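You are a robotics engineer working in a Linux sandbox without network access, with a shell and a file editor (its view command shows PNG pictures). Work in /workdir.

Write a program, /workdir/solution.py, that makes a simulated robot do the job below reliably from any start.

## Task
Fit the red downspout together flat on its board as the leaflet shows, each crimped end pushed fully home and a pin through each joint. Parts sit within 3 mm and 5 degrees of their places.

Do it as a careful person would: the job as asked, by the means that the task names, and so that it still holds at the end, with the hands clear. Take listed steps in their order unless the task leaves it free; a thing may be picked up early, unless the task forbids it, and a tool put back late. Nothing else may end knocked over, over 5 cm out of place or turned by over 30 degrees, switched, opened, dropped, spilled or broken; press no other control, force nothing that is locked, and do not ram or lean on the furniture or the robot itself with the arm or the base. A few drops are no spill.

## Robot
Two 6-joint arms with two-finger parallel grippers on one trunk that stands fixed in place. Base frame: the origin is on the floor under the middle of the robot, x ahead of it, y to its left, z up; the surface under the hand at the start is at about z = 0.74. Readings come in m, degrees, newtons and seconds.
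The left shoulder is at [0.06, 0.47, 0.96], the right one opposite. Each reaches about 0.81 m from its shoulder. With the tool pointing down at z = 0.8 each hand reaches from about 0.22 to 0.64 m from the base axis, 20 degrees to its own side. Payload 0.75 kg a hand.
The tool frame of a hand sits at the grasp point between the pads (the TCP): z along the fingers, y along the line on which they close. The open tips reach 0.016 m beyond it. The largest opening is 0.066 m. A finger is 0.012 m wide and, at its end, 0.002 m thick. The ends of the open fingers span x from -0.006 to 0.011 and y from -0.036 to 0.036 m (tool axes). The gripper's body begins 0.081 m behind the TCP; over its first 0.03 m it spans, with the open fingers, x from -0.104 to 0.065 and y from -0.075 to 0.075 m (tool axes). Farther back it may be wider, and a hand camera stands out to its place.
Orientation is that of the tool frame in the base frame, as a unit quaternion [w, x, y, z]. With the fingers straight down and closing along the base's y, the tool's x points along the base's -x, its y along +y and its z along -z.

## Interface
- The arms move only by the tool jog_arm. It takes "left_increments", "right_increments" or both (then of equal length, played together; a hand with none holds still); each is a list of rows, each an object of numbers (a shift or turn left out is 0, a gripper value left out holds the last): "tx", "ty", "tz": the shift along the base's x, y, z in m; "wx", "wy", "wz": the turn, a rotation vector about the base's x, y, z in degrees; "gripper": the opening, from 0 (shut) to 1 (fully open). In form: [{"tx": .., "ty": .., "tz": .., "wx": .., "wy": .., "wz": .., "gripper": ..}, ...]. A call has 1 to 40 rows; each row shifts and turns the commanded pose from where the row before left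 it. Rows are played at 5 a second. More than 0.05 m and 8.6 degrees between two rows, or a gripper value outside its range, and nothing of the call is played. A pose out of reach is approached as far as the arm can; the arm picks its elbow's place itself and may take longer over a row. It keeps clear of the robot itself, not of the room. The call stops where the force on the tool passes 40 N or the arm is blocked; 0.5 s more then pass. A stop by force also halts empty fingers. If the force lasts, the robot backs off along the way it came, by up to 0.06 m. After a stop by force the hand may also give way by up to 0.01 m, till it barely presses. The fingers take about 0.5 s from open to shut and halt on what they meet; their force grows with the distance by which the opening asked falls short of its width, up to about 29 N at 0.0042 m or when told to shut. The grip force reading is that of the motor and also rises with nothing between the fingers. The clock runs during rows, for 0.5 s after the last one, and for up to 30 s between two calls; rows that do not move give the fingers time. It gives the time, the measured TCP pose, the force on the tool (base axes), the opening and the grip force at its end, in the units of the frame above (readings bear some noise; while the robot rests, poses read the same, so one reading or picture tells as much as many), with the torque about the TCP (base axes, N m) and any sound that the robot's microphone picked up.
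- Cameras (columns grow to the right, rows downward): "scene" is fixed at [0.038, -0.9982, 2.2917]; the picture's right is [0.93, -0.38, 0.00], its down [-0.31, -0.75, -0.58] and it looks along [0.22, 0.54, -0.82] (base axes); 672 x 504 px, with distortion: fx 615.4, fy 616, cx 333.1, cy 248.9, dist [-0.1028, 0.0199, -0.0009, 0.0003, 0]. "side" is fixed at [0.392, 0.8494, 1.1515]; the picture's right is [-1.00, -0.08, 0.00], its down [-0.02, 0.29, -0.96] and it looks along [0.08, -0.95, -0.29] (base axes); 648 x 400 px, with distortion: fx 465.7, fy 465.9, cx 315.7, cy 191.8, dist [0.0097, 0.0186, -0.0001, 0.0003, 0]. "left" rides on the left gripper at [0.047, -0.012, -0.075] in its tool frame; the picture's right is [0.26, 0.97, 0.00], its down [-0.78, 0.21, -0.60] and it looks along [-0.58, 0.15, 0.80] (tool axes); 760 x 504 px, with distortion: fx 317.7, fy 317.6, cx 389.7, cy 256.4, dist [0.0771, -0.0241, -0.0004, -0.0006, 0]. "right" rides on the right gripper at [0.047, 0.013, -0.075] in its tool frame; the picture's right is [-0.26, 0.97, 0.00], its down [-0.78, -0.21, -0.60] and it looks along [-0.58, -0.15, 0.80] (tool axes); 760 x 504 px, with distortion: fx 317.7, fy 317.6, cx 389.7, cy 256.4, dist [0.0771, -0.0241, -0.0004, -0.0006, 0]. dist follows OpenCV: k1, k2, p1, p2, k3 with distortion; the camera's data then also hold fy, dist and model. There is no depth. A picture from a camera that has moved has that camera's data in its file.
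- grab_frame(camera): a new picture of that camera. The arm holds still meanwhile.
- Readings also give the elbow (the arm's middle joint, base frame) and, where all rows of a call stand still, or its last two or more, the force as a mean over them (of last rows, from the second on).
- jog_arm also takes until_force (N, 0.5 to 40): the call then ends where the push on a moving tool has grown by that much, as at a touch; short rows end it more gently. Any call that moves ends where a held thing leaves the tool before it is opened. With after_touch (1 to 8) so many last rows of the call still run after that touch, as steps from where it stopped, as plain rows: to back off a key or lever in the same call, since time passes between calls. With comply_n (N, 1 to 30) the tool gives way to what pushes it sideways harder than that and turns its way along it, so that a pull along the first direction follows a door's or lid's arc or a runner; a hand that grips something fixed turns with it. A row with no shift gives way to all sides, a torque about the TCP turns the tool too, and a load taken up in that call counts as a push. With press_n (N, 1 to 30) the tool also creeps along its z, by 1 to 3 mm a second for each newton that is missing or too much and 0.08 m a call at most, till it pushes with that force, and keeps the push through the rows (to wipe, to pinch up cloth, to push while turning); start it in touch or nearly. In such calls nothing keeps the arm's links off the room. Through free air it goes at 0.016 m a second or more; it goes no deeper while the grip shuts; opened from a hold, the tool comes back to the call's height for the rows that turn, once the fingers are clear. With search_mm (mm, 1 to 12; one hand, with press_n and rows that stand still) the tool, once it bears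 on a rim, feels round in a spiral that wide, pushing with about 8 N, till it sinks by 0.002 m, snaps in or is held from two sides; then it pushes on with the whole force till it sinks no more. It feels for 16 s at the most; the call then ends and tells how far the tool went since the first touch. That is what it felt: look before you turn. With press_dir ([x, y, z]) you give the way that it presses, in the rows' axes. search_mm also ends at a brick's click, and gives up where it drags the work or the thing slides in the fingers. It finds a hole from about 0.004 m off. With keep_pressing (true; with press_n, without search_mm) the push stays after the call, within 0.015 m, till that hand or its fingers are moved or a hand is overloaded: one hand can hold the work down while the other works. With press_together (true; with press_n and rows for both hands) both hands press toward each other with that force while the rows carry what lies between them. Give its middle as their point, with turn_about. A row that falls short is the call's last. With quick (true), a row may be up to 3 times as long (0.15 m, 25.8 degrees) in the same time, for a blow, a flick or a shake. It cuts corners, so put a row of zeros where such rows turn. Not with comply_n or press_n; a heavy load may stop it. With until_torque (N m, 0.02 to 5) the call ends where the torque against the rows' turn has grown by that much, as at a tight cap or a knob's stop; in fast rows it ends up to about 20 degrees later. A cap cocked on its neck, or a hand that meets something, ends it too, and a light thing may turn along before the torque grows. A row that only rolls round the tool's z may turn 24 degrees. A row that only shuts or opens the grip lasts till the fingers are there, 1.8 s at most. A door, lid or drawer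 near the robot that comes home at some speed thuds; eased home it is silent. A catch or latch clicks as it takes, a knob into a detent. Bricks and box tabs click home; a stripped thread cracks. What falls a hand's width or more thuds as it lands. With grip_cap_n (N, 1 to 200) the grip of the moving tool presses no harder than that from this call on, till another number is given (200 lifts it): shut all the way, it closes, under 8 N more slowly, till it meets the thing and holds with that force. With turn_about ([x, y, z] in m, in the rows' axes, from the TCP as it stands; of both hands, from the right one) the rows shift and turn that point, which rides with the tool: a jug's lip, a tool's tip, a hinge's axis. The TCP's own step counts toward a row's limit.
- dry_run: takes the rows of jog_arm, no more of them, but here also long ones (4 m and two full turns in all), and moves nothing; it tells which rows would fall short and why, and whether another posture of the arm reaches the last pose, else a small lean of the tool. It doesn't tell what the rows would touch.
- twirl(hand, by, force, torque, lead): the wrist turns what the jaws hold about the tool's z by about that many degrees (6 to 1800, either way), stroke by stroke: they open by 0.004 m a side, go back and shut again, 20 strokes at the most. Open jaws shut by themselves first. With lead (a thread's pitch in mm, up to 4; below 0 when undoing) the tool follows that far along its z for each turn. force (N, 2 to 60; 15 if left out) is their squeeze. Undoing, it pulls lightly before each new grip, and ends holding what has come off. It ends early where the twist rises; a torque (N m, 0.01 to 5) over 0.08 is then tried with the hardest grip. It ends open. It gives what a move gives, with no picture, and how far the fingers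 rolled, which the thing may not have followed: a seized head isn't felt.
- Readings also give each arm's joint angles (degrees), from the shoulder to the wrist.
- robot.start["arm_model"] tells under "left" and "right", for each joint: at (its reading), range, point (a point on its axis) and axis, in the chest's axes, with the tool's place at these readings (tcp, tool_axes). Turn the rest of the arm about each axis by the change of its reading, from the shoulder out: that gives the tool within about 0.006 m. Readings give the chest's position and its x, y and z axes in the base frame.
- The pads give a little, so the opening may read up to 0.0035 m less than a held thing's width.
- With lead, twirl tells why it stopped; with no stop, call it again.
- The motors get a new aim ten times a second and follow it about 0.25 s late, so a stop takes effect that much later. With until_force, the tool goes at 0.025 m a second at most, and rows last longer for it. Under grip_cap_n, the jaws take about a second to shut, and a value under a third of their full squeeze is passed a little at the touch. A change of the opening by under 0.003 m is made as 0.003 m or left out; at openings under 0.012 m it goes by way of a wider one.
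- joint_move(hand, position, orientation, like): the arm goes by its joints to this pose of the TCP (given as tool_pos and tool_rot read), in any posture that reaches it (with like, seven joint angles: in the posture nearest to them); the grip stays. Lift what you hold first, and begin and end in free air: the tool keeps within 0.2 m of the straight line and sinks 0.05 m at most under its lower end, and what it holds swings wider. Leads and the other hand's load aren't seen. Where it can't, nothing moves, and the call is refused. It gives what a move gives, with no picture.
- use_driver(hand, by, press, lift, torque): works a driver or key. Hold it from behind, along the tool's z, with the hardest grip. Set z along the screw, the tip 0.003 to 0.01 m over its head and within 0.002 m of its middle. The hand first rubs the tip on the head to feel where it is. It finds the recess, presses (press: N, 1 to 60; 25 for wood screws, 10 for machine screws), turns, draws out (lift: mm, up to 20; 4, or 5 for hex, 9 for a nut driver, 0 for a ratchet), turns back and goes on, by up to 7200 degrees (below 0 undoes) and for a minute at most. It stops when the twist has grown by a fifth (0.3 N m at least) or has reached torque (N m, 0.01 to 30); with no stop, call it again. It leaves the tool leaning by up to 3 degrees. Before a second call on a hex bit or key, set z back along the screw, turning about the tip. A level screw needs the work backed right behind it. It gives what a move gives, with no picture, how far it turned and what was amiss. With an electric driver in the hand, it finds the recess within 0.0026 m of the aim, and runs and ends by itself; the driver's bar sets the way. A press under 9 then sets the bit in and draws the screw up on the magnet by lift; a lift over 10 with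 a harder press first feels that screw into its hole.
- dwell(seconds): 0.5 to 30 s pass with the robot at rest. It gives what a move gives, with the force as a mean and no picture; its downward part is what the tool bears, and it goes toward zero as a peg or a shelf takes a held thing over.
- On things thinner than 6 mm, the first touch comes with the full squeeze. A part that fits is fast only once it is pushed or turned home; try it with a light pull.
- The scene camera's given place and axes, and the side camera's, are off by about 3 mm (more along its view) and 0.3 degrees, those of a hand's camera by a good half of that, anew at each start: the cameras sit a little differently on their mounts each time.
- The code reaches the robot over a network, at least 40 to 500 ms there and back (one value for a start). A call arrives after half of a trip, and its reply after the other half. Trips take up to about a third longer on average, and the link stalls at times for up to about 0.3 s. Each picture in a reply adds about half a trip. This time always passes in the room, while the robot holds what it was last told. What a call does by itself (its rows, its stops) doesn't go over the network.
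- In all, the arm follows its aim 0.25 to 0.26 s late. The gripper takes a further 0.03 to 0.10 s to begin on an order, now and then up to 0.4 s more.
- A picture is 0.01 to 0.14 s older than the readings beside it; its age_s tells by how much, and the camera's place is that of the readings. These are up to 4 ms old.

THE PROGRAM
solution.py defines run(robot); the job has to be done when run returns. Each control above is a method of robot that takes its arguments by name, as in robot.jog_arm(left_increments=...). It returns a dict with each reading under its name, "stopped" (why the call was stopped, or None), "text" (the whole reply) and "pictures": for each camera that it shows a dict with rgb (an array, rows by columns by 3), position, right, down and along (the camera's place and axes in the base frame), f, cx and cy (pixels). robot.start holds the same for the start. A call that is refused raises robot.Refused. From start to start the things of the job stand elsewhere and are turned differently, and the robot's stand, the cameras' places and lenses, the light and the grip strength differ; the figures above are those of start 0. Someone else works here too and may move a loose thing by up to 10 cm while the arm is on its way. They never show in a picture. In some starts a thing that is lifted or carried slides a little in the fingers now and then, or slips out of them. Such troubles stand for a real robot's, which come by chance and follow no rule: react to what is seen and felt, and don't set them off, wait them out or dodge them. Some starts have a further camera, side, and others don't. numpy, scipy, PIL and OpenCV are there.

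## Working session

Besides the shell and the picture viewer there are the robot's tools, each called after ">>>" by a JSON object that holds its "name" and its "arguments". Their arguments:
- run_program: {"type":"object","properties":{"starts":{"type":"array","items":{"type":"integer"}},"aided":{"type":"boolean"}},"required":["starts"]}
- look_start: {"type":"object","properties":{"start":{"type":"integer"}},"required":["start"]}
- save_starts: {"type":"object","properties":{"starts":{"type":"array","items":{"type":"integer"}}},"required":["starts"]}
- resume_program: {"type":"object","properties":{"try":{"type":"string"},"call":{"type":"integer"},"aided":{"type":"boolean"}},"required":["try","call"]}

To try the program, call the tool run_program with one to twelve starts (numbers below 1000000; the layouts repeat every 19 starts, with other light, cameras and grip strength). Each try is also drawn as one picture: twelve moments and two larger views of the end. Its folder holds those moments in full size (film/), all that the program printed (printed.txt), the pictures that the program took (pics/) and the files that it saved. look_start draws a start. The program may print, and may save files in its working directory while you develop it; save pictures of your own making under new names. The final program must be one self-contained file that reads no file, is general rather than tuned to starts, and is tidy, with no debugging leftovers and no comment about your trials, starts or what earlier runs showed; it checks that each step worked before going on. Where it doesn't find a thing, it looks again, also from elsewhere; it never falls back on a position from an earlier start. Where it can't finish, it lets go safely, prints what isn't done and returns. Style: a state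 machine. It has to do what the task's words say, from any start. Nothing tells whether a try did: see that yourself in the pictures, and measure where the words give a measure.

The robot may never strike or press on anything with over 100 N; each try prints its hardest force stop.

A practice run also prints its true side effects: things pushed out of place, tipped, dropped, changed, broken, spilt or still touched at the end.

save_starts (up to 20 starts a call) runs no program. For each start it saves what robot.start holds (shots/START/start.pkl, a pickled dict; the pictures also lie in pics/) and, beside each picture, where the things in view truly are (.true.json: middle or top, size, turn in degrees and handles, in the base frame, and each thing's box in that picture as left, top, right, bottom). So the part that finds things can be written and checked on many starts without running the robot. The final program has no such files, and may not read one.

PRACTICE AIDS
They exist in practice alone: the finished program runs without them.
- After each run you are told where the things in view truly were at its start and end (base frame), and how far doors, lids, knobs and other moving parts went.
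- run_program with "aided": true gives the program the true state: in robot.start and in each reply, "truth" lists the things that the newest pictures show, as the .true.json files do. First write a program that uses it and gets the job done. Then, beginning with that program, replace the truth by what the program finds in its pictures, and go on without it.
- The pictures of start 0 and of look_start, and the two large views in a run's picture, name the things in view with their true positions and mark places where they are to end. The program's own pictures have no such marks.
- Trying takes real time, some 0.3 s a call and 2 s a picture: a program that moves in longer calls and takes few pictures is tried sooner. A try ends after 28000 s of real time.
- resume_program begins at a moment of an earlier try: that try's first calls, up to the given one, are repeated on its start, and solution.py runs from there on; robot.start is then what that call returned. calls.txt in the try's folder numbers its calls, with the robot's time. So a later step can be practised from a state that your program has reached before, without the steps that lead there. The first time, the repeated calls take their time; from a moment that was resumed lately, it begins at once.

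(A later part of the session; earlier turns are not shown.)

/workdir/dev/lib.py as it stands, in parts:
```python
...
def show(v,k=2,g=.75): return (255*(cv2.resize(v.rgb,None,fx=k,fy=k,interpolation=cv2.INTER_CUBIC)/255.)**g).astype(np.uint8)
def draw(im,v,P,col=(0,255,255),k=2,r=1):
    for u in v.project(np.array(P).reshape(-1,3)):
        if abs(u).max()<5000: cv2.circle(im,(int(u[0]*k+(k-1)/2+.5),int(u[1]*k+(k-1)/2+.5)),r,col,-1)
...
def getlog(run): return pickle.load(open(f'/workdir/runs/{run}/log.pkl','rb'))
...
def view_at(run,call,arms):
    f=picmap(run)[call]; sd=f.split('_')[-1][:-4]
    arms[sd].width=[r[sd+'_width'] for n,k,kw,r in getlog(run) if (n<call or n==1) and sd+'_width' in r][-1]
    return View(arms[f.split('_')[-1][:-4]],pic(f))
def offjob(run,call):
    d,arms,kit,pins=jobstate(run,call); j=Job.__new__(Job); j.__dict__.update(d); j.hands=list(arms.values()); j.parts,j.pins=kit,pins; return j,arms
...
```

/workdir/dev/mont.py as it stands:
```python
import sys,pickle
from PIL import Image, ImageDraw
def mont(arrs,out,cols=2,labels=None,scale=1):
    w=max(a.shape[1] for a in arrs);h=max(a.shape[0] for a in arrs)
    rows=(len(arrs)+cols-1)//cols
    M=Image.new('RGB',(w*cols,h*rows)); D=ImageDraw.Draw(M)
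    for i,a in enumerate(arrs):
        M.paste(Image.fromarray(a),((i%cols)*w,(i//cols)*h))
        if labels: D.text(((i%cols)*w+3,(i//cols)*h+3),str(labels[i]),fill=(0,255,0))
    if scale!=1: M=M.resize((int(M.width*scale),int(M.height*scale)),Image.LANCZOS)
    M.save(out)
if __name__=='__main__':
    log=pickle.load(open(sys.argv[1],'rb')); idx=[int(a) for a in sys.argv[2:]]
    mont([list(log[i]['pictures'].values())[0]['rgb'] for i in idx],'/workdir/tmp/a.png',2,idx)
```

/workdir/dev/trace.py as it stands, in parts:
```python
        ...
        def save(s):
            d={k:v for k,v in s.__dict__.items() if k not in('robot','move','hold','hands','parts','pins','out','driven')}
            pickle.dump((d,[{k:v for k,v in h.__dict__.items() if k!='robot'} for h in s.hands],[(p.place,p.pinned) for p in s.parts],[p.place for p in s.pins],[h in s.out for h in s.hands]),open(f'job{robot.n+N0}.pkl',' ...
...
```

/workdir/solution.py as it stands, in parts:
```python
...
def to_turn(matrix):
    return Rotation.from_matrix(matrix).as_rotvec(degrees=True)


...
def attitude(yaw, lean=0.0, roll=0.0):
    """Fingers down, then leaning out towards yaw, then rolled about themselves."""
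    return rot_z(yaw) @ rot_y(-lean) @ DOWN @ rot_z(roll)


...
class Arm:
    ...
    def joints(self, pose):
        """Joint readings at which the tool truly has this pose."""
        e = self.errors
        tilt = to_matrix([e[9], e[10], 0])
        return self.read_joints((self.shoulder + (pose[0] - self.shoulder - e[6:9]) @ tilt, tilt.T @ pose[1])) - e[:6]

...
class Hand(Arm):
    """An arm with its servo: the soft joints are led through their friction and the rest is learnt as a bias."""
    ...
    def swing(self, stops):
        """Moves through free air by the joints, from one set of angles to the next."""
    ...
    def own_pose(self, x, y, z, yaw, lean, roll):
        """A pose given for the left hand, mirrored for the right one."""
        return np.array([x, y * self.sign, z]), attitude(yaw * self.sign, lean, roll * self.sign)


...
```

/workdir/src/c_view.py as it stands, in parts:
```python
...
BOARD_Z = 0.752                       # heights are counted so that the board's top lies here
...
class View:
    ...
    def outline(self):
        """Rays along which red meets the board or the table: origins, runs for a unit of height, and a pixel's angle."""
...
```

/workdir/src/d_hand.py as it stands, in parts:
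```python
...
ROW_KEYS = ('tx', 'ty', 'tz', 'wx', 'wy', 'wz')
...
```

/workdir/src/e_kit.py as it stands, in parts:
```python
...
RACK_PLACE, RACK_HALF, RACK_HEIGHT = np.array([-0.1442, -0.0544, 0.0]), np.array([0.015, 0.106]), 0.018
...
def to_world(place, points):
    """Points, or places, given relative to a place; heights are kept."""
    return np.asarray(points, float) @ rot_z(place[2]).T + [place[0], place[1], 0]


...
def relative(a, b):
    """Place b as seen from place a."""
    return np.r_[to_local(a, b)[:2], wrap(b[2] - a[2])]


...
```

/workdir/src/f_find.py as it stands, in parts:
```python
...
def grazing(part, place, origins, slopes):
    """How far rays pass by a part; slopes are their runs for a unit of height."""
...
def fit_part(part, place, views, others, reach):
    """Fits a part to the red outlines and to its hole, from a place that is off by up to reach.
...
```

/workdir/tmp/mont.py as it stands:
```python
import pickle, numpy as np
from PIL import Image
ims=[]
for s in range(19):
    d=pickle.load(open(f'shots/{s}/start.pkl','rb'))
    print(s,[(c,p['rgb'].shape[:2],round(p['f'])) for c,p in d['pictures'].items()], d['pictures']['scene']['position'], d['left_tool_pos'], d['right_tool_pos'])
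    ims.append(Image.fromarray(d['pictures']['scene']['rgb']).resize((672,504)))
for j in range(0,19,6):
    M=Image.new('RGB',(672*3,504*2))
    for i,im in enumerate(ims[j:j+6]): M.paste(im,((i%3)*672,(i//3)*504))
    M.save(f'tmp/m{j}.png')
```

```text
truly, at the start (base frame, m): red elbow middle [0.346, 0.41, 0.792], turned -90.0 degrees; short red pipe middle [0.346, 0.181, 0.792], turned 65.0 degrees; red elbow middle [0.534, 0.393, 0.792], turned -15.0 degrees; long red pipe middle [0.585, 0.011, 0.792], turned -90.0 degrees; red elbow middle [0.549, -0.31, 0.792], turned -90.0 degrees; medium red pipe middle [0.392, -0.313, 0.792], turned 165.0 degrees; sheet pin middle [0.467, 0.017, 0.758], turned -152.0 degrees; sheet pin middle [0.368, -0.085, 0.758], turned 12.0 degrees; sheet pin middle [0.396, 0.025, 0.758], turned 27.0 degrees; sheet pin middle [0.495, -0.02, 0.758], turned -140.0 degrees; sheet pin middle [0.513, 0.162, 0.758], turned -8.0 degrees; downspout kit board middle [0.45, 0.05, 0.755], turned -90.0 degrees
truly, at the end (base frame, m): red elbow middle [0.41, 0.253, 0.792], turned -89.0 degrees; short red pipe middle [0.489, 0.207, 0.792], turned -15.0 degrees; red elbow middle [0.563, 0.15, 0.792], turned -15.0 degrees; long red pipe middle [0.588, 0.012, 0.792], turned -90.0 degrees; red elbow middle [0.552, -0.124, 0.792], turned -90.0 degrees; medium red pipe middle [0.455, -0.177, 0.792], turned -165.0 degrees; sheet pin middle [0.524, 0.198, 0.838], turned 125.0 degrees; sheet pin middle [0.507, -0.162, 0.838], turned 76.0 degrees; sheet pin middle [0.588, -0.074, 0.838], turned 131.0 degrees; sheet pin middle [0.456, 0.215, 0.838], turned 114.0 degrees; sheet pin middle [0.589, 0.097, 0.838], turned 82.0 degrees
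ved[ 0. -0.  0.] L[ 0.2  0.7 -0.5] moved[ 0. -0.  0.]
     seam A L [-1.8  0.2  0.7] gap 0.0
424 [1882s] PIN L left lean35 tw0 [ 0.485  0.1   39.   ]
     seen 428 p[ 0.6 -0.8 -0.7] moved[-0.7 -0.1  0. ]
     held 432 [ 0.8 -0.  -0. ] [-0.2 -0.3  0. ] 0.0116
       sink 446 True tip [24.  -0.  27.1] aim [-0.8  0.9] [-0.4  0.   2.5] [-0.7 -0.3 -1.2] [-0.8 -0.4 -2.5] [-0.1 -0.5 -9.7] [  0.7  -1.1 -13.7]
     standing [[1]]
450 [1989s] MEASURE 
     seen 458 S[ 0.3 -0.4 -0.6] moved[ 0. -0.  0.] A[ 0.3 -1.  -0.6] moved[ 0.  0. -0.]
     seam S A [0.1 0.8 0. ] gap 0.0
458 [2010s] PIN A left lean35 tw0 [  0.472   0.024 297.   ]
     seen 461 p[ 1.2 -0.2 -0.7] moved[ 0.5 -0.   0. ]
     held 465 [-0.1 -0.  -0. ] [-0.2 -0.   0. ] 0.0116
       sink 479 True tip [25.2 -0.  27.8] aim [-1.3  0.6] [0.4 0.4 4.1] [ 0.4 -1.1  3.5] [ 0.3 -0.3  0.3] [ 0.5  0.1 -3.3] [ 1.3 -1.4 -9.4] [  2.3  -1.7 -13.6]
     standing [[1]]
483 [2114s] MEASURE 
     seen 490 B[1.4 0.7 1.1] moved[ 0. -0.  0.] S[ 0.8 -0.1 -0.7] moved[-0. -0.  0.]
     seam B S [-1.2 -0.3 -0.9] gap 0.3
490 [2135s] PIN S left lean35 tw-10 [  0.498  -0.013 309.   ]
     seen 493 p[ 1.2  0.2 -0.7] moved[ 0.5 -0.2  0. ]
     held 498 [ 1.  0. -0.] [-0.1 -0.2  0. ] 0.0116
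       sink 511 True tip [25.4 -0.  28.1] aim [-0.8 -0.3] [-0.5 -0.3  4.1] [ 0.  -0.9  2.4] [ 0.9 -1.  -0.8] [-0.3 -0.9 -4.9] [ 1.  -1.6 -9.7] [  2.   -2.4 -13.9] [  2.3  -2.5 -13.9]
     standing [[1]]
515 [2250s] MEASURE 
     seen 523 C[-1.2  0.6 -0.3] moved[-0.3  0.2 -0. ] M[-1.3 -0.3 -0.2] moved[-0.  -0.1  0.1]
     seam M C [0.1 0.3 2.1] gap 0.4
523 [2278s] CARRY p right lean0 tw0 tilt0 w13/28 lift0.028 cost0.0 [  0.376  -0.088 102.   ]->[ 0.383 -0.077  0.   ]
     seen 526 p[ 0.7 -0.6  0.3] moved[-0.4  0.6  0. ]
     held 530 [1.7 0.  0.1] [-0.5 -0.4  0. ] 0.0116
     seen 537 p[2.1 0.2 0.3] moved[1.9 3.3 0.3]
537 [2338s] PIN M right lean35 tw0 [ 0.386 -0.074  0.   ]
     seen 540 p[ 1.6 -0.3  0.3] moved[-0.5 -0.5  0. ]
     held 543 [ 0.6 -0.  -0. ] [ 0.2 -0.1 -0. ] 0.0116
       sink 560 True tip [24.3  0.  27.3] aim [0.5 0.1] [0.2 0.5 3.5] [0.3 1.  3.8] [ 0.3 -0.2  0.2] [ 0.5  0.8 -0.5] [ 1.   0.5 -5.6] [  0.6  -0.3 -11.6] [  1.6   0.9 -13.9]
     standing [[1]]
564 [2446s] INSPECT 
     seen 570
     standing [[1, 1], [1, 1]]
     seen 576
     standing [[1, 1], [1, 1], [1, 1]]
576 [2482s] LEAVE 
Done: all five joints are pushed home and pinned.
TRUE seams [ 0.1 -1.3  0. ] [0.  0.7 0. ] [-0.1  1.6 -1. ] [-0.2  0.6  0. ] [-0.5 -0.2  0. ]

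start 126: the program ran to its end; ended at 1917 s after 875 calls; force stops 0; side effects: none; picture: runs/035_start126/film.png
truly, at the start (base frame, m): red elbow middle [0.346, 0.36, 0.792], turned -90.0 degrees; short red pipe middle [0.413, -0.073, 0.792], turned 164.0 degrees; red elbow middle [0.534, 0.343, 0.792], turned -15.0 degrees; long red pipe middle [0.585, -0.039, 0.792], turned -90.0 degrees; red elbow middle [0.549, -0.36, 0.792], turned -90.0 degrees; medium red pipe middle [0.377, -0.313, 0.792], turned 85.0 degrees; sheet pin middle [0.531, 0.183, 0.758], turned -167.0 degrees; sheet pin middle [0.426, 0.109, 0.758], turned 92.0 degrees; sheet pin middle [0.47, -0.144, 0.758], turned 66.0 degrees; sheet pin middle [0.305, 0.068, 0.758], turned -126.0 degrees; sheet pin middle [0.49, 0.108, 0.758], turned 67.0 degrees; downspout kit board middle [0.45, 0.0, 0.755], turned -90.0 degrees
truly, at the end (base frame, m): red elbow middle [0.413, 0.199, 0.792], turned -89.0 degrees; short red pipe middle [0.492, 0.153, 0.792], turned -14.0 degrees; red elbow middle [0.568, 0.097, 0.792], turned -14.0 degrees; long red pipe middle [0.595, -0.042, 0.792], turned -89.0 degrees; red elbow middle [0.559, -0.179, 0.792], turned -91.0 degrees; medium red pipe middle [0.459, -0.228, 0.792], turned -168.0 degrees; sheet pin middle [0.594, 0.042, 0.838], turned 46.0 degrees; sheet pin middle [0.595, -0.129, 0.838], turned 149.0 degrees; sheet pin middle [0.46, 0.162, 0.838], turned 155.0 degrees; sheet pin middle [0.313, 0.103, 0.758], turned -75.0 degrees; sheet pin middle [0.528, 0.143, 0.838], turned 61.0 degrees; downspout kit board middle [0.45, 0.0, 0.755], turned -90.0 degrees
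/3/z0.0 -2.1/2.3/0/z1.1
648 [2698s] MEASURE 
     seen 654 C[-0.8  0.2 -0.3] moved[-0.2  0.2  0.1] M[-0.6  0.1 -0.4] moved[-0.  0.  0.]
     seam M C [ 0.4  0.8 -2.1] gap 0.9
654 [2712s] CARRY p left lean-12 tw8 tilt-0 w42/57 lift0.028 cost3.1 [  0.301   0.067 321.   ]->[  0.309   0.097 380.   ]
     seen 658 p[ 1.5  0.1 -2.6] moved[-1.1 -0.6  0. ]
     held 662 [ 0.  -1.1  0. ] [-0.1 -0.4 -0. ] 0.0406
     seen 669 p[ 0.9 -0.3  0.4] moved[-0.2  1.  -5. ]
669 [2762s] PIN M right lean35 tw0 [ 0.307  0.099 15.   ]
     seen 674 p[ 1.2 -0.2  0.4] moved[0.2 0.1 0. ]
  !! TROUBLE 678 the fingers met something on their way round the pin
678 [2786s] RECOVER 
681 [2792s] SURVEY 
     standing [[1, 1, 1, 1, 1, 1], [1, 1, 1, 1], [1, 1, 1, 1, 1, 1], [1, 1, 1, 1, 1]]
  located True B[0.6 1.7 0.8] S[-4.8 -0.5 -0.5] A[-0.1 -1.1 -0.3] L[-8.9  2.  -0.9] C[ 0.1 -0.2 -0.5] M[-0.4  0.3 -0.6] p[ 0.9 -0.5  0.4]
730 [2927s] MEASURE 
     seen 736 C[-1.   0.  -0.1] moved[-0.1  0.   0.1] M[-0.4  0.2 -0.4] moved[ 0. -0.  0.]
     seam M C [ 0.8  0.8 -2.3] gap 0.9
736 [2941s] PIN M right lean35 tw0 [ 0.307  0.098 15.   ]
     seen 740 p[ 1.1 -0.3  0.4] moved[0.2 0.1 0. ]
  !! TROUBLE 744 the fingers met something on their way round the pin
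744 [2960s] RECOVER 
747 [2965s] SURVEY 
     standing [[1, 1, 1, 1, 1, 1], [], [1, 1, 1, 1, 1, 1], [1, 1, 1, 1, 1]]
  located True B[0.4 1.7 1. ] S[-9.7 -0.3 -0.5] A[ 0.8 -1.2 -0.7] L[37.8  1.  -0.3] C[ 2.  -0.7 -1.7] M[-0.4  0.4 -0.6] p[ 0.9 -0.5  0.4]
795 [3102s] MEASURE 
     seen 801 C[ 0.6 -0.4 -0.7] moved[-0.1 -0.   0.1] M[-0.7  0.3 -0.9] moved[-0.  0. -0.]
     seam M C [-1.2  0.5 -2.2] gap 0.9
801 [3124s] PIN M right lean35 tw0 [ 0.307  0.098 15.   ]
     seen 805 p[ 0.4 -0.2  0.4] moved[-0.4  0.3  0. ]
  !! TROUBLE 809 the fingers met something on their way round the pin
809 [3143s] RECOVER 
812 [3148s] SURVEY 
     standing [[1, 1, 1, 1, 1, 1], [], [1, 1, 1, 1, 1, 1], [1, 1, 0, 1]]
  located True B[0.6 1.6 1.1] S[-13.1  -0.4  -0.7] A[ 0.4 -1.2 -0.5] L[36.1  0.9 -0.2] C[ 2.1 -1.3 -1.5] M[-0.4  0.2 -0.6] p[ 0.9 -0.5  0.4]
860 [3282s] MEASURE 
     seen 866 C[ 0.1 -0.7 -0.6] moved[-0.1 -0.1  0.1] M[-0.4  0.2 -0.6] moved[-0.  0.  0.]
     seam M C [-0.9  0.8 -2.1] gap 0.9
866 [3302s] PIN M right lean35 tw0 [ 0.307  0.098 15.   ]
     seen 870 p[ 1.1 -0.3  0.4] moved[0.2 0.1 0. ]
  !! TROUBLE 874 the fingers met something on their way round the pin
TRUE seams [ 1.5 -1.7  0. ] [1.1 0.6 0. ] [-0.1  0.7  0. ] [ 1.5  0.5 -2. ] [ 1.  -0.5 -2. ]

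start 127: the program did not end by itself; ended at 97 s after 48 calls; force stops 0; side effects: none; picture: runs/035_start127/film.png
truly, at the start (base frame, m): red elbow middle [0.344, 0.365, 0.792], turned -89.0 degrees; short red pipe middle [0.476, -0.089, 0.792], turned 99.0 degrees; red elbow middle [0.532, 0.35, 0.792], turned -14.0 degrees; long red pipe middle [0.588, -0.031, 0.792], turned -89.0 degrees; red elbow middle [0.556, -0.353, 0.792], turned -89.0 degrees; medium red pipe middle [0.311, -0.355, 0.792], turned -71.0 degrees; sheet pin middle [0.47, 0.202, 0.758], turned 137.0 degrees; sheet pin middle [0.538, 0.239, 0.758], turned -138.0 degrees; sheet pin middle [0.507, 0.055, 0.758], turned 151.0 degrees; sheet pin middle [0.409, -0.107, 0.758], turned 167.0 degrees; sheet pin middle [0.452, -0.009, 0.758], turned 65.0 degrees; downspout kit board middle [0.453, 0.006, 0.755], turned -89.0 degrees
truly, at the end (base frame, m): red elbow middle [0.344, 0.365, 0.792], turned -89.0 degrees; short red pipe middle [0.476, -0.089, 0.792], turned 99.0 degrees; red elbow middle [0.532, 0.35, 0.792], turned -14.0 degrees; long red pipe middle [0.588, -0.031, 0.792], turned -89.0 degrees; red elbow middle [0.556, -0.353, 0.792], turned -89.0 degrees; medium red pipe middle [0.311, -0.355, 0.792], turned -71.0 degrees; sheet pin middle [0.47, 0.202, 0.758], turned 137.0 degrees; sheet pin middle [0.538, 0.239, 0.758], turned -138.0 degrees; sheet pin middle [0.507, 0.055, 0.758], turned 151.0 degrees; sheet pin middle [0.409, -0.107, 0.758], turned 167.0 degrees; sheet pin middle [0.452, -0.009, 0.758], turned 65.0 degrees
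0 [0s] SURVEY
```

```bash
cd /workdir; ls -la runs/035_start120 runs/035_start127 | head -40; cat runs/035_start120/printed.txt; tail -3 runs/035_start120/calls.txt; dmesg 2>/dev/null | tail; free -m; cat /sys/fs/cgroup/memory.max /sys/fs/cgroup/memory.events /sys/fs/cgroup/memory.peak 2>/dev/null; df -h /workdir | tail -1; for d in runs/035_*; do echo $d $(stat -c %y $d/pics/001* | cut -c12-19 | head -1) $(stat -c %y $d/printed.txt | cut -c12-19) $(sed -n 3p $d/printed.txt | cut -c1-20); done
```

```text
runs/035_start120:
total 1500
drwxr-xr-x  4 agent agent    4096 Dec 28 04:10 .
drwxr-xr-x 78 agent agent    4096 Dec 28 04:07 ..
-rw-r--r--  1 agent agent     922 Jan  1  1970 calls.txt
drwxr-xr-x  2 agent agent    4096 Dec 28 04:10 film
-rw-r--r--  1 agent agent 1393658 Jan  1  1970 film.png
drwxr-xr-x  2 agent agent    4096 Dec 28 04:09 pics
-rw-r--r--  1 agent agent      15 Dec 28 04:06 printed.txt
-rw-r--r--  1 agent agent  111117 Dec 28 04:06 solution.py

runs/035_start127:
total 1368
drwxr-xr-x  4 agent agent    4096 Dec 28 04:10 .
drwxr-xr-x 78 agent agent    4096 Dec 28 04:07 ..
-rw-r--r--  1 agent agent     919 Jan  1  1970 calls.txt
drwxr-xr-x  2 agent agent    4096 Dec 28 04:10 film
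-rw-r--r--  1 agent agent 1258051 Jan  1  1970 film.png
drwxr-xr-x  2 agent agent    4096 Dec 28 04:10 pics
-rw-r--r--  1 agent agent      15 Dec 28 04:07 printed.txt
-rw-r--r--  1 agent agent  111117 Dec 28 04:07 solution.py
0 [0s] SURVEY 
46 100.5 s jog_arm
47 100.6 s grab_frame
48 103.2 s jog_arm
               total        used        free      shared  buff/cache   available
Mem:            3984         355        3585          13         272        3628
Swap:              0           0           0
/dev/vda        252G  5.2G   76G   7% /
runs/035_start110 05:04:32 48 [296s] CARRY p le
runs/035_start113 05:09:55 48 [253s] CARRY p le
runs/035_start116 04:49:27 48 [333s] CARRY p le
runs/035_start119 04:48:22 48 [267s] CARRY p le
runs/035_start120 04:06:30
runs/035_start121 05:01:37 48 [340s] CARRY p ri
runs/035_start122 04:44:10 48 [301s] CARRY p le
runs/035_start123 04:51:07 48 [296s] CARRY p le
runs/035_start124 04:48:00 48 [348s] CARRY p le
runs/035_start125 04:48:48 48 [297s] CARRY p le
runs/035_start126 05:01:56 48 [333s] CARRY p le
runs/035_start127 04:07:18stat: cannot statx 'runs/035_start110/pics/001*': No such file or directory
stat: cannot statx 'runs/035_start113/pics/001*': No such file or directory
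stat: cannot statx 'runs/035_start116/pics/001*': No such file or directory
stat: cannot statx 'runs/035_start119/pics/001*': No such file or directory
stat: cannot statx 'runs/035_start120/pics/001*': No such file or directory
stat: cannot statx 'runs/035_start121/pics/001*': No such file or directory
stat: cannot statx 'runs/035_start122/pics/001*': No such file or directory
stat: cannot statx 'runs/035_start123/pics/001*': No such file or directory
stat: cannot statx 'runs/035_start124/pics/001*': No such file or directory
stat: cannot statx 'runs/035_start125/pics/001*': No such file or directory
stat: cannot statx 'runs/035_start126/pics/001*': No such file or directory
stat: cannot statx 'runs/035_start127/pics/001*': No such file or directory
```

```bash
cd /workdir; cat > dev/fv.py <<'E'
exec(open('/workdir/dev/lib.py').read())
ims=[]
for a in sys.argv[1:]:
    run,job,call,i=a.split(':'); j,arms=offjob(run,int(job)); v=view_at(run,int(call),arms); im=show(v,1); p=j.parts[int(i)]
    pl,merit,holes=fit_part(p,p.place,[v],[q for q in j.parts if q is not p],.006); print(a,merit,holes,relative(p.place,pl)*[1e3,1e3,1])
    o,s,px=v.outline(); g=grazing(p,p.place,o,s); P=o+s*(BOARD_Z-o[:,2:])
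    draw(im,v,P[np.abs(g)<.002],(0,255,0),1); draw(im,v,P[g<-.002],(0,0,255),1); draw(im,v,P[g>.002],(255,255,0),1)
    for q in j.pins: draw(im,v,to_world(q.place,q.hull),(0,255,255),1)
    draw(im,v,to_world(j.board,[[RACK_PLACE[0]+a*RACK_HALF[0],RACK_PLACE[1]+b*RACK_HALF[1],BOARD_Z+z] for a in(-1,1) for b in np.linspace(-1,1,40) for z in (0,RACK_HEIGHT)]),(255,0,255),1)
    ims.append(im)
ims+=[ims[0]*0]*(len(ims)%2)
Image.fromarray(np.concatenate([np.concatenate(ims[i:i+2],1) for i in range(0,len(ims),2)])).save('/workdir/tmp/a.png')
E
python dev/fv.py 035_start122:415:417:5 035_start126:669:674:5; python - <<'E'
exec(open('/workdir/dev/lib.py').read())
for n,k,kw,r in getlog('035_start126'):
    if 673<=n<=680 and k=='jog_arm': print(n,r['right_tool_pos'],r['right_force'],r['right_joint angles'],r['right_width'],[l for l in r['text'].split('\n') if not l.startswith(('time_s','left','right','chest'))], np.sum([[x.get(k,0) for k in ROW_KEYS] for x in kw['right_increments']],0))
E
```

```text
035_start122:415:417:5 -1431.0085974440995 0 [-0.3562 -0.051   0.0098]
035_start126:669:674:5 0.0 0 [0. 0. 0.]
673 [0.297, 0.0988, 0.8146] [-1.8, -5.2, 5.2] [76.2, 52.6, 0.0, 59.7, -35.6, 54.5, -99.5] 0.0278 [] [ 0.0013  0.0036  0.0107  0.99   -0.24    0.11  ]
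675 [0.2969, 0.0991, 0.8144] [-2.3, -2.5, 8.5] [76.2, 52.6, 0.0, 59.8, -35.6, 54.4, -99.5] 0.0278 [] [-0.0003  0.0008 -0.0291 -0.1    -0.03   -0.11  ]
676 [0.2969, 0.0991, 0.8143] [-0.9, -2.3, 9.2] [76.2, 52.6, 0.0, 59.8, -35.6, 54.4, -99.5] 0.0278 [] [-0.0006 -0.0002 -0.0252 -0.1    -0.05   -0.16  ]
677 [0.2969, 0.099, 0.8143] [-1.7, -2.5, 9.1] [76.2, 52.6, 0.0, 59.8, -35.6, 54.4, -99.5] 0.0278 [] [-0.0004 -0.0001 -0.0156 -0.06   -0.03   -0.1   ]
678 [0.2969, 0.099, 0.8143] [-2.4, -2.2, 10.2] [76.2, 52.6, 0.0, 59.8, -35.6, 54.4, -99.5] 0.0278 [] [-0.0007  0.0004 -0.0495 -0.14   -0.07   -0.24  ]
679 [0.3001, 0.0897, 0.8375] [-0.3, 0.0, -4.1] [75.7, 50.3, 0.0, 59.1, -33.7, 59.0, -102.9] 0.0278 [] [ 0.0005 -0.0012  0.0496  0.14    0.07    0.24  ]
680 [0.3003, 0.0898, 0.838] [0.6, 5.0, -4.4] [75.7, 50.3, 0.0, 59.1, -33.7, 59.0, -102.9] 0.0278 [] [0 0 0 0 0 0]
```

View /workdir/tmp/a.png

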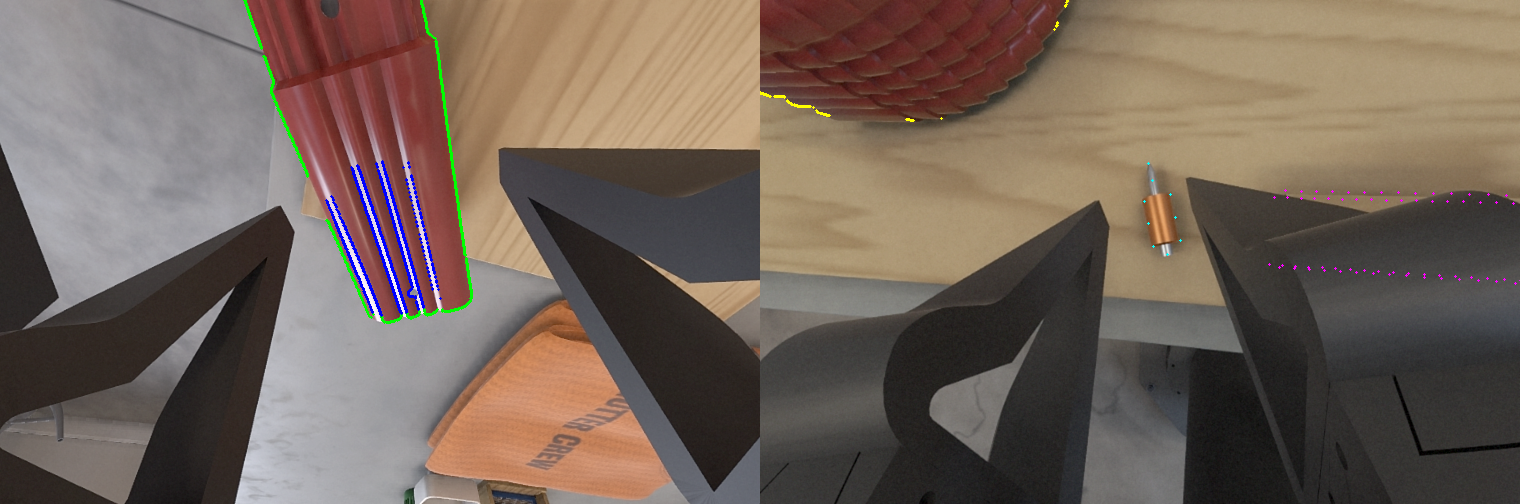

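```bash
cd /workdir; cat src/[a-d]_*.py > solution.py; cat >> solution.py <<'E'
def run(robot):
    h=Hand('right',robot); l=Hand('left',robot)
    l.swing([l.joints(l.own_pose(0.28, 0.52, 1.05, 0, 0, 0))])
    def dry(h,poses):
        rows=[]; last=h.command
        for p in poses:
            rows.append(dict(zip(ROW_KEYS,map(float,np.r_[p[0]-last[0],to_turn(p[1]@last[1].T)])))); last=p
        return robot.dry_run(**{h.side+'_increments':rows})
    for p in ([.297,.099,.86],[.297,.099,.80],[.297,.099,.76],[.33,.099,.76],[.26,0,.76],[.22,0,.76]):
        r=dry(h,[(np.array([.35,0,.9]),attitude(15,35,180)),(np.array(p),attitude(15,35,180))]); print(p,{k:v for k,v in r.items() if k not in('pictures','truth')})
    print(robot.start['arm_model'], list(robot.start))
E
```

```text
(no output)
```

>>> {"name": "run_program", "arguments": {"starts": [126], "aided": true}}

```text
start 126: the program ran to its end; ended at 4 s after 7 calls; force stops 0; side effects: none; picture: runs/036_start126/film.png
truly, at the start (base frame, m): red elbow middle [0.346, 0.36, 0.792], turned -90.0 degrees; short red pipe middle [0.413, -0.073, 0.792], turned 164.0 degrees; red elbow middle [0.534, 0.343, 0.792], turned -15.0 degrees; long red pipe middle [0.585, -0.039, 0.792], turned -90.0 degrees; red elbow middle [0.549, -0.36, 0.792], turned -90.0 degrees; medium red pipe middle [0.377, -0.313, 0.792], turned 85.0 degrees; sheet pin middle [0.531, 0.183, 0.758], turned -167.0 degrees; sheet pin middle [0.426, 0.109, 0.758], turned 92.0 degrees; sheet pin middle [0.47, -0.144, 0.758], turned 66.0 degrees; sheet pin middle [0.305, 0.068, 0.758], turned -126.0 degrees; sheet pin middle [0.49, 0.108, 0.758], turned 67.0 degrees; downspout kit board middle [0.45, 0.0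, 0.755], turned -90.0 degrees
truly, at the end (base frame, m): red elbow middle [0.346, 0.36, 0.792], turned -90.0 degrees; short red pipe middle [0.413, -0.073, 0.792], turned 164.0 degrees; red elbow middle [0.534, 0.343, 0.792], turned -15.0 degrees; long red pipe middle [0.585, -0.039, 0.792], turned -90.0 degrees; red elbow middle [0.549, -0.36, 0.792], turned -90.0 degrees; medium red pipe middle [0.377, -0.313, 0.792], turned 85.0 degrees; sheet pin middle [0.531, 0.183, 0.758], turned -167.0 degrees; sheet pin middle [0.426, 0.109, 0.758], turned 92.0 degrees; sheet pin middle [0.47, -0.144, 0.758], turned 66.0 degrees; sheet pin middle [0.305, 0.068, 0.758], turned -126.0 degrees; sheet pin middle [0.49, 0.108, 0.758], turned 67.0 degrees; downspout kit board middle [0.45, 0.0, 0.755], turned -90.0 degrees
e axes)', 'right hand would fall short': 'row 1, 2 (row 1: joint 6 at its end (1 is at the shoulder); short by 0.05 m and 55.0 degrees; no clear posture reaches the last pose from here; it does with the tool turned by [-7.0, 29.0, 0.0] degrees about the base axes)'}
[0.22, 0, 0.76] {'stopped': None, 'text': 'right hand would fall short: row 1, 2 (row 1: joint 6 at its end (1 is at the shoulder); short by 0.05 m and 55.0 degrees; no clear posture reaches the last pose from here)', 'right hand would fall short': 'row 1, 2 (row 1: joint 6 at its end (1 is at the shoulder); short by 0.05 m and 55.0 degrees; no clear posture reaches the last pose from here)'}
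{'left': {'at': [41.23, 10.26, 0.0, 83.3, 0.11, 87.66, 41.07], 'range': [[-175.0, 175.0], [-104.0, 70.0], [0.0, 0.0], [2.0, 178.0], [-175.0, 175.0], [-105.0, 126.0], [-175.0, 175.0]], 'point': [[0.06, 0.47, -0.048], [0.06, 0.47, 0.0], [0.06, 0.47, 0.0], [0.1443, 0.3962, 0.2846], [0.2944, 0.2646, 0.2722], [0.3695, 0.1988, 0.266], [0.3676, 0.2002, 0.1612]], 'axis': [[0.0, 0.0, -1.0], [0.659, 0.7521, 0.0], [0.0, 0.0, 0.0], [0.659, 0.7521, 0.0], [-0.7507, 0.6578, 0.0621], [0.6589, 0.7522, -0.0019], [0.0173, -0.0127, 0.9998]], 'slides': [False, False, False, False, False, False, False], 'tcp': [0.3661, 0.2014, 0.0663], 'tool_axes': [[-0.9999, 0.0017, 0.0165], [0.0019, 0.9999, 0.0126], [-0.0165, 0.0126, -0.9998]]}, 'right': {'at': [52.45, 19.31, 0.0, 75.71, 0.06, 86.26, 52.1], 'range': [[-175.0, 175.0], [-104.0, 70.0], [0.0, 0.0], [2.0, 178.0], [-175.0, 175.0], [-105.0, 126.0], [-175.0, 175.0]], 'point': [[0.06, -0.47, -0.0481], [0.06, -0.47, 0.0], [0.06, -0.47, 0.0], [0.1547, -0.3468, 0.2634], [0.2761, -0.1888, 0.2459], [0.3368, -0.1098, 0.2372], [0.3353, -0.1116, 0.1325]], 'axis': [[0.0, 0.0, 1.0], [-0.7929, 0.6094, 0.0], [0.0, 0.0, 0.0], [-0.7929, 0.6094, 0.0], [0.6071, 0.7898, -0.0874], [-0.7928, 0.6095, 0.0011], [-0.0145, -0.017, -0.9998]], 'slides': [False, False, False, False, False, False, False], 'tcp': [0.334, -0.1132, 0.0375], 'tool_axes': [[-0.9999, -0.0053, 0.0138], [-0.0055, 0.9998, -0.017], [-0.0137, -0.017, -0.9998]]}} ['stopped', 'text', 'time_s', 'left_tool_pos', 'left_tool_rot', 'left_force', 'left_wrist_torque', 'left_width', 'left_gripper_force', 'left_joint angles', 'left_elbow', 'right_tool_pos', 'right_tool_rot', 'right_force', 'right_wrist_torque', 'right_width', 'right_gripper_force', 'right_joint angles', 'right_elbow', 'chest position', 'chest axes',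 'truth', 'pictures', 'arm_model']
```

View /workdir/runs/035_start126/film.png

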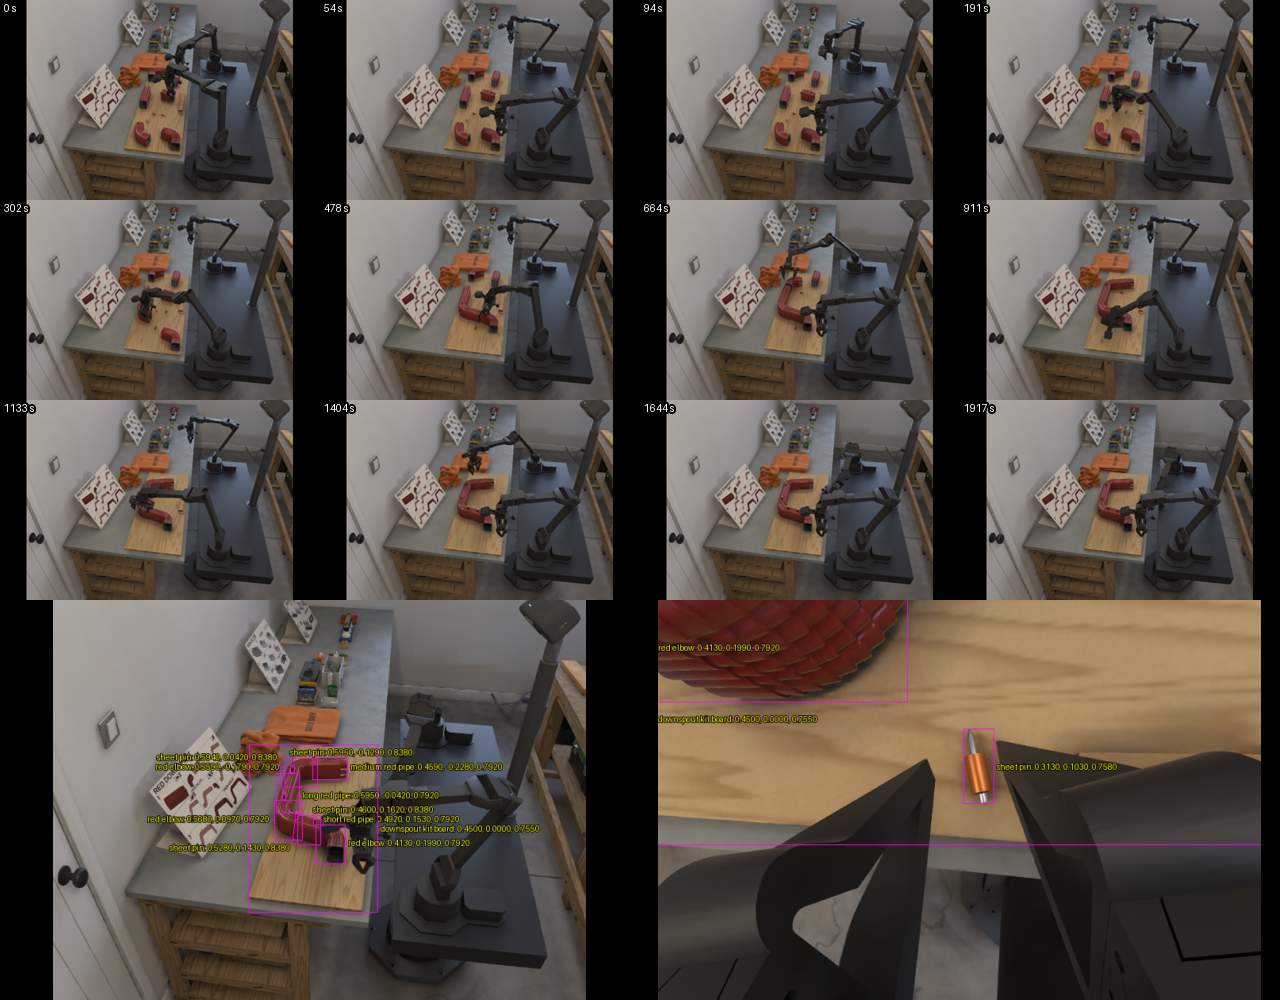

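```bash
cd /workdir; ls; wc -l src/*; ls dev; cat src/a_geom.py src/b_arm.py
```

```text
__pycache__
dev
pics
runs
shots
solution.py
src
start0
tmp
    82 src/a_geom.py
    72 src/b_arm.py
   193 src/c_view.py
   146 src/d_hand.py
   128 src/e_kit.py
   284 src/f_find.py
   197 src/g_plan.py
   300 src/h_moves.py
    71 src/i_route.py
   519 src/j_job.py
  1992 total
__pycache__
base.py
devkit.py
e1.py
e2.py
ed.py
fitarm.py
fr2.py
fric.py
fv.py
gaps.py
grain.py
hp.py
hy.py
jl.py
jq.py
kin.py
lay.py
lg.py
lib.py
map.pkl
map0.pkl
meas.py
mk.sh
mont.py
odds.py
pd.py
pinkit.py
plot.py
pm.py
pt.py
pt2.py
pt3.py
pushes.py
sh.sh
sim.py
sl.py
st.py
st2.py
t1.py
t2.py
t3.py
t4.py
t5.py
t6.py
tp.py
trace.py
vis.py
x1.py
x2.py
x3.py
x4.py
x5.py
x6.py
x7.py
x8.py
x9.py
x_calib.py
x_servo.py
y1.py
y2.py
y3.py
y4.py
"""Fits the red downspout together on its board and pins its joints.

Lengths are in metres and angles in degrees. A pose is a pair (position, rotation matrix).
"""
import collections
import copy
import enum
import itertools

import cv2
import numpy as np
from scipy.spatial.transform import Rotation

# ---------------------------------------------------------------- geometry

UP = np.array([0.0, 0.0, 1.0])
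DOWN = np.diag([-1.0, 1.0, -1.0])


def rot(axis, angles):
    """Rotation matrices about one of the three axes."""
    i, j = (axis + 1) % 3, (axis + 2) % 3
    c, s = np.cos(np.radians(angles)), np.sin(np.radians(angles))
    m = np.zeros(np.shape(angles) + (3, 3))
    m[..., axis, axis], m[..., i, i], m[..., j, j], m[..., j, i], m[..., i, j] = 1, c, c, s, -s
    return m


def rot_y(angles):
    return rot(1, angles)


def rot_z(angles):
    return rot(2, angles)


def apply(matrices, vectors):
    return (matrices @ np.asarray(vectors, float)[..., None])[..., 0]


def to_matrix(turn):
    return Rotation.from_rotvec(np.array(turn, float), degrees=True).as_matrix()


def to_turn(matrix):
    return Rotation.from_matrix(matrix).as_rotvec(degrees=True)


def norm(v):
    return np.linalg.norm(v, axis=-1)


def wrap(a):
    return (a + 180) % 360 - 180


def heading(v):
    return np.degrees(np.arctan2(v[..., 1], v[..., 0]))


def along(yaw):
    return rot_z(yaw)[..., 0]


def attitude(yaw, lean=0.0, roll=0.0):
    """Fingers down, then leaning out towards yaw, then rolled about themselves."""
    return rot_z(yaw) @ rot_y(-lean) @ DOWN @ rot_z(roll)


def blend(a, b, t):
    return a[0] + (b[0] - a[0]) * t, to_matrix(to_turn(b[1] @ a[1].T) * t) @ a[1]


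def between(a, b, count):
    return a[..., None, :] + (b - a)[..., None, :] * np.linspace(0, 1, count)[:, None]


def combinations(*values):
    """All combinations of some lists of numbers, as one array for each list."""
    return np.array(list(itertools.product(*values)), float).T


# ---------------------------------------------------------------- the arms

SIDES = {'left': 1, 'right': -1}
UPPER_ARM = np.array([0.0595, 0.0, 0.3])
FOREARM = 0.3
WRIST_TO_TCP = 0.1998
FULL_OPENING = 0.066
JOINT_LOW = np.array([-150, -60, 27, -140, 11, -168])
JOINT_HIGH = np.array([150, 68, 165, 140, 122, 168])
CAMERA_PLACE = np.array([0.04715, -0.01248, -0.07538])     # on the left hand, in tool axes
CAMERA_AXES = np.array([[0.2557, 0.9668, 0.0], [-0.7757, 0.2052, -0.5968], [-0.577, 0.1526, 0.8024]]).T
# Spread of the errors of an arm: joint zeros, base shift, base tilt, camera shift, camera turn.
ERROR_SPREAD = np.array([2.0] * 6 + [0.004, 0.004, 0.01] + [0.25] * 2 + [0.002] * 3 + [0.2] * 3)


class Arm:
    """Kinematics of one arm. 'Read' poses are the robot's own, 'true' ones are corrected."""

    def __init__(self, side):
        self.side, self.sign = side, SIDES[side]
        self.shoulder = np.array([0.06, 0.47 * self.sign, 0.96])
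        mirror = np.diag([1.0, self.sign, 1.0])
        axes = mirror @ CAMERA_AXES @ np.diag([self.sign, 1.0, 1.0])
        self.mount = mirror @ CAMERA_PLACE, Rotation.from_matrix(axes).as_matrix()
        self.errors = np.zeros(len(ERROR_SPREAD))
        self.width = FULL_OPENING
        self.load = np.zeros((0, 4))              # spheres round what it holds, in tool axes
        self.tint = 0.19, 0.31, np.log(160)       # how its camera shows the board: redness, yellowness, light

    def read_pose(self, q):
        r = rot_z(q[..., 0]) @ rot_y(q[..., 1])
        p = self.shoulder + r @ UPPER_ARM
        r = r @ rot_y(q[..., 2])
        p = p + r[..., 2] * FOREARM
        r = r @ rot_z(q[..., 3]) @ rot_y(q[..., 4]) @ rot_z(q[..., 5])
        return p + r[..., 2] * WRIST_TO_TCP, r

    def read_joints(self, pose):
        """Joint angles for a read pose; they are NaN out of reach."""
        w = pose[0] - pose[1][..., 2] * WRIST_TO_TCP - self.shoulder
        d, upper = norm(w), norm(UPPER_ARM)
        d = np.where((d > 0.15) & (d < upper + FOREARM - 1e-5), d, np.nan)
        crank = np.degrees(np.arctan2(UPPER_ARM[0], UPPER_ARM[2]))
        q0 = heading(w)
        q1 = np.degrees(np.arccos(w[..., 2] / d) - np.arccos((upper**2 + d * d - FOREARM**2) / (2 * upper * d))) - crank
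        q2 = 180 - np.degrees(np.arccos((upper**2 + FOREARM**2 - d * d) / (2 * upper * FOREARM))) + crank
        m = rot_y(-q1 - q2) @ rot_z(-q0) @ pose[1]
        q4 = np.degrees(np.arccos(np.clip(m[..., 2, 2], -1, 1)))
        return np.stack([q0, q1, q2, heading(m[..., 2]), q4, heading(m[..., 2, :] * [-1, 1, 0])], -1)

    def true_pose(self, q, errors=None):
        e = self.errors if errors is None else errors
        p, r = self.read_pose(q + e[:6])
        tilt = to_matrix([e[9], e[10], 0])
        return self.shoulder + e[6:9] + (p - self.shoulder) @ tilt.T, tilt @ r

    def joints(self, pose):
        """Joint readings at which the tool truly has this pose."""
        e = self.errors
        tilt = to_matrix([e[9], e[10], 0])
        return self.read_joints((self.shoulder + (pose[0] - self.shoulder - e[6:9]) @ tilt, tilt.T @ pose[1])) - e[:6]

    def leeway(self, q):
        """How far the joints stay from their limits; below zero they do not get there."""
        return np.nan_to_num(np.minimum(q - JOINT_LOW, JOINT_HIGH - q).min(-1), nan=-99.0)

    def camera_pose(self, q, errors=None):
        e = self.errors if errors is None else errors
        p, r = self.true_pose(q, e)
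        return p + r @ (self.mount[0] + e[11:14]), r @ to_matrix(e[14:17]) @ self.mount[1]
```

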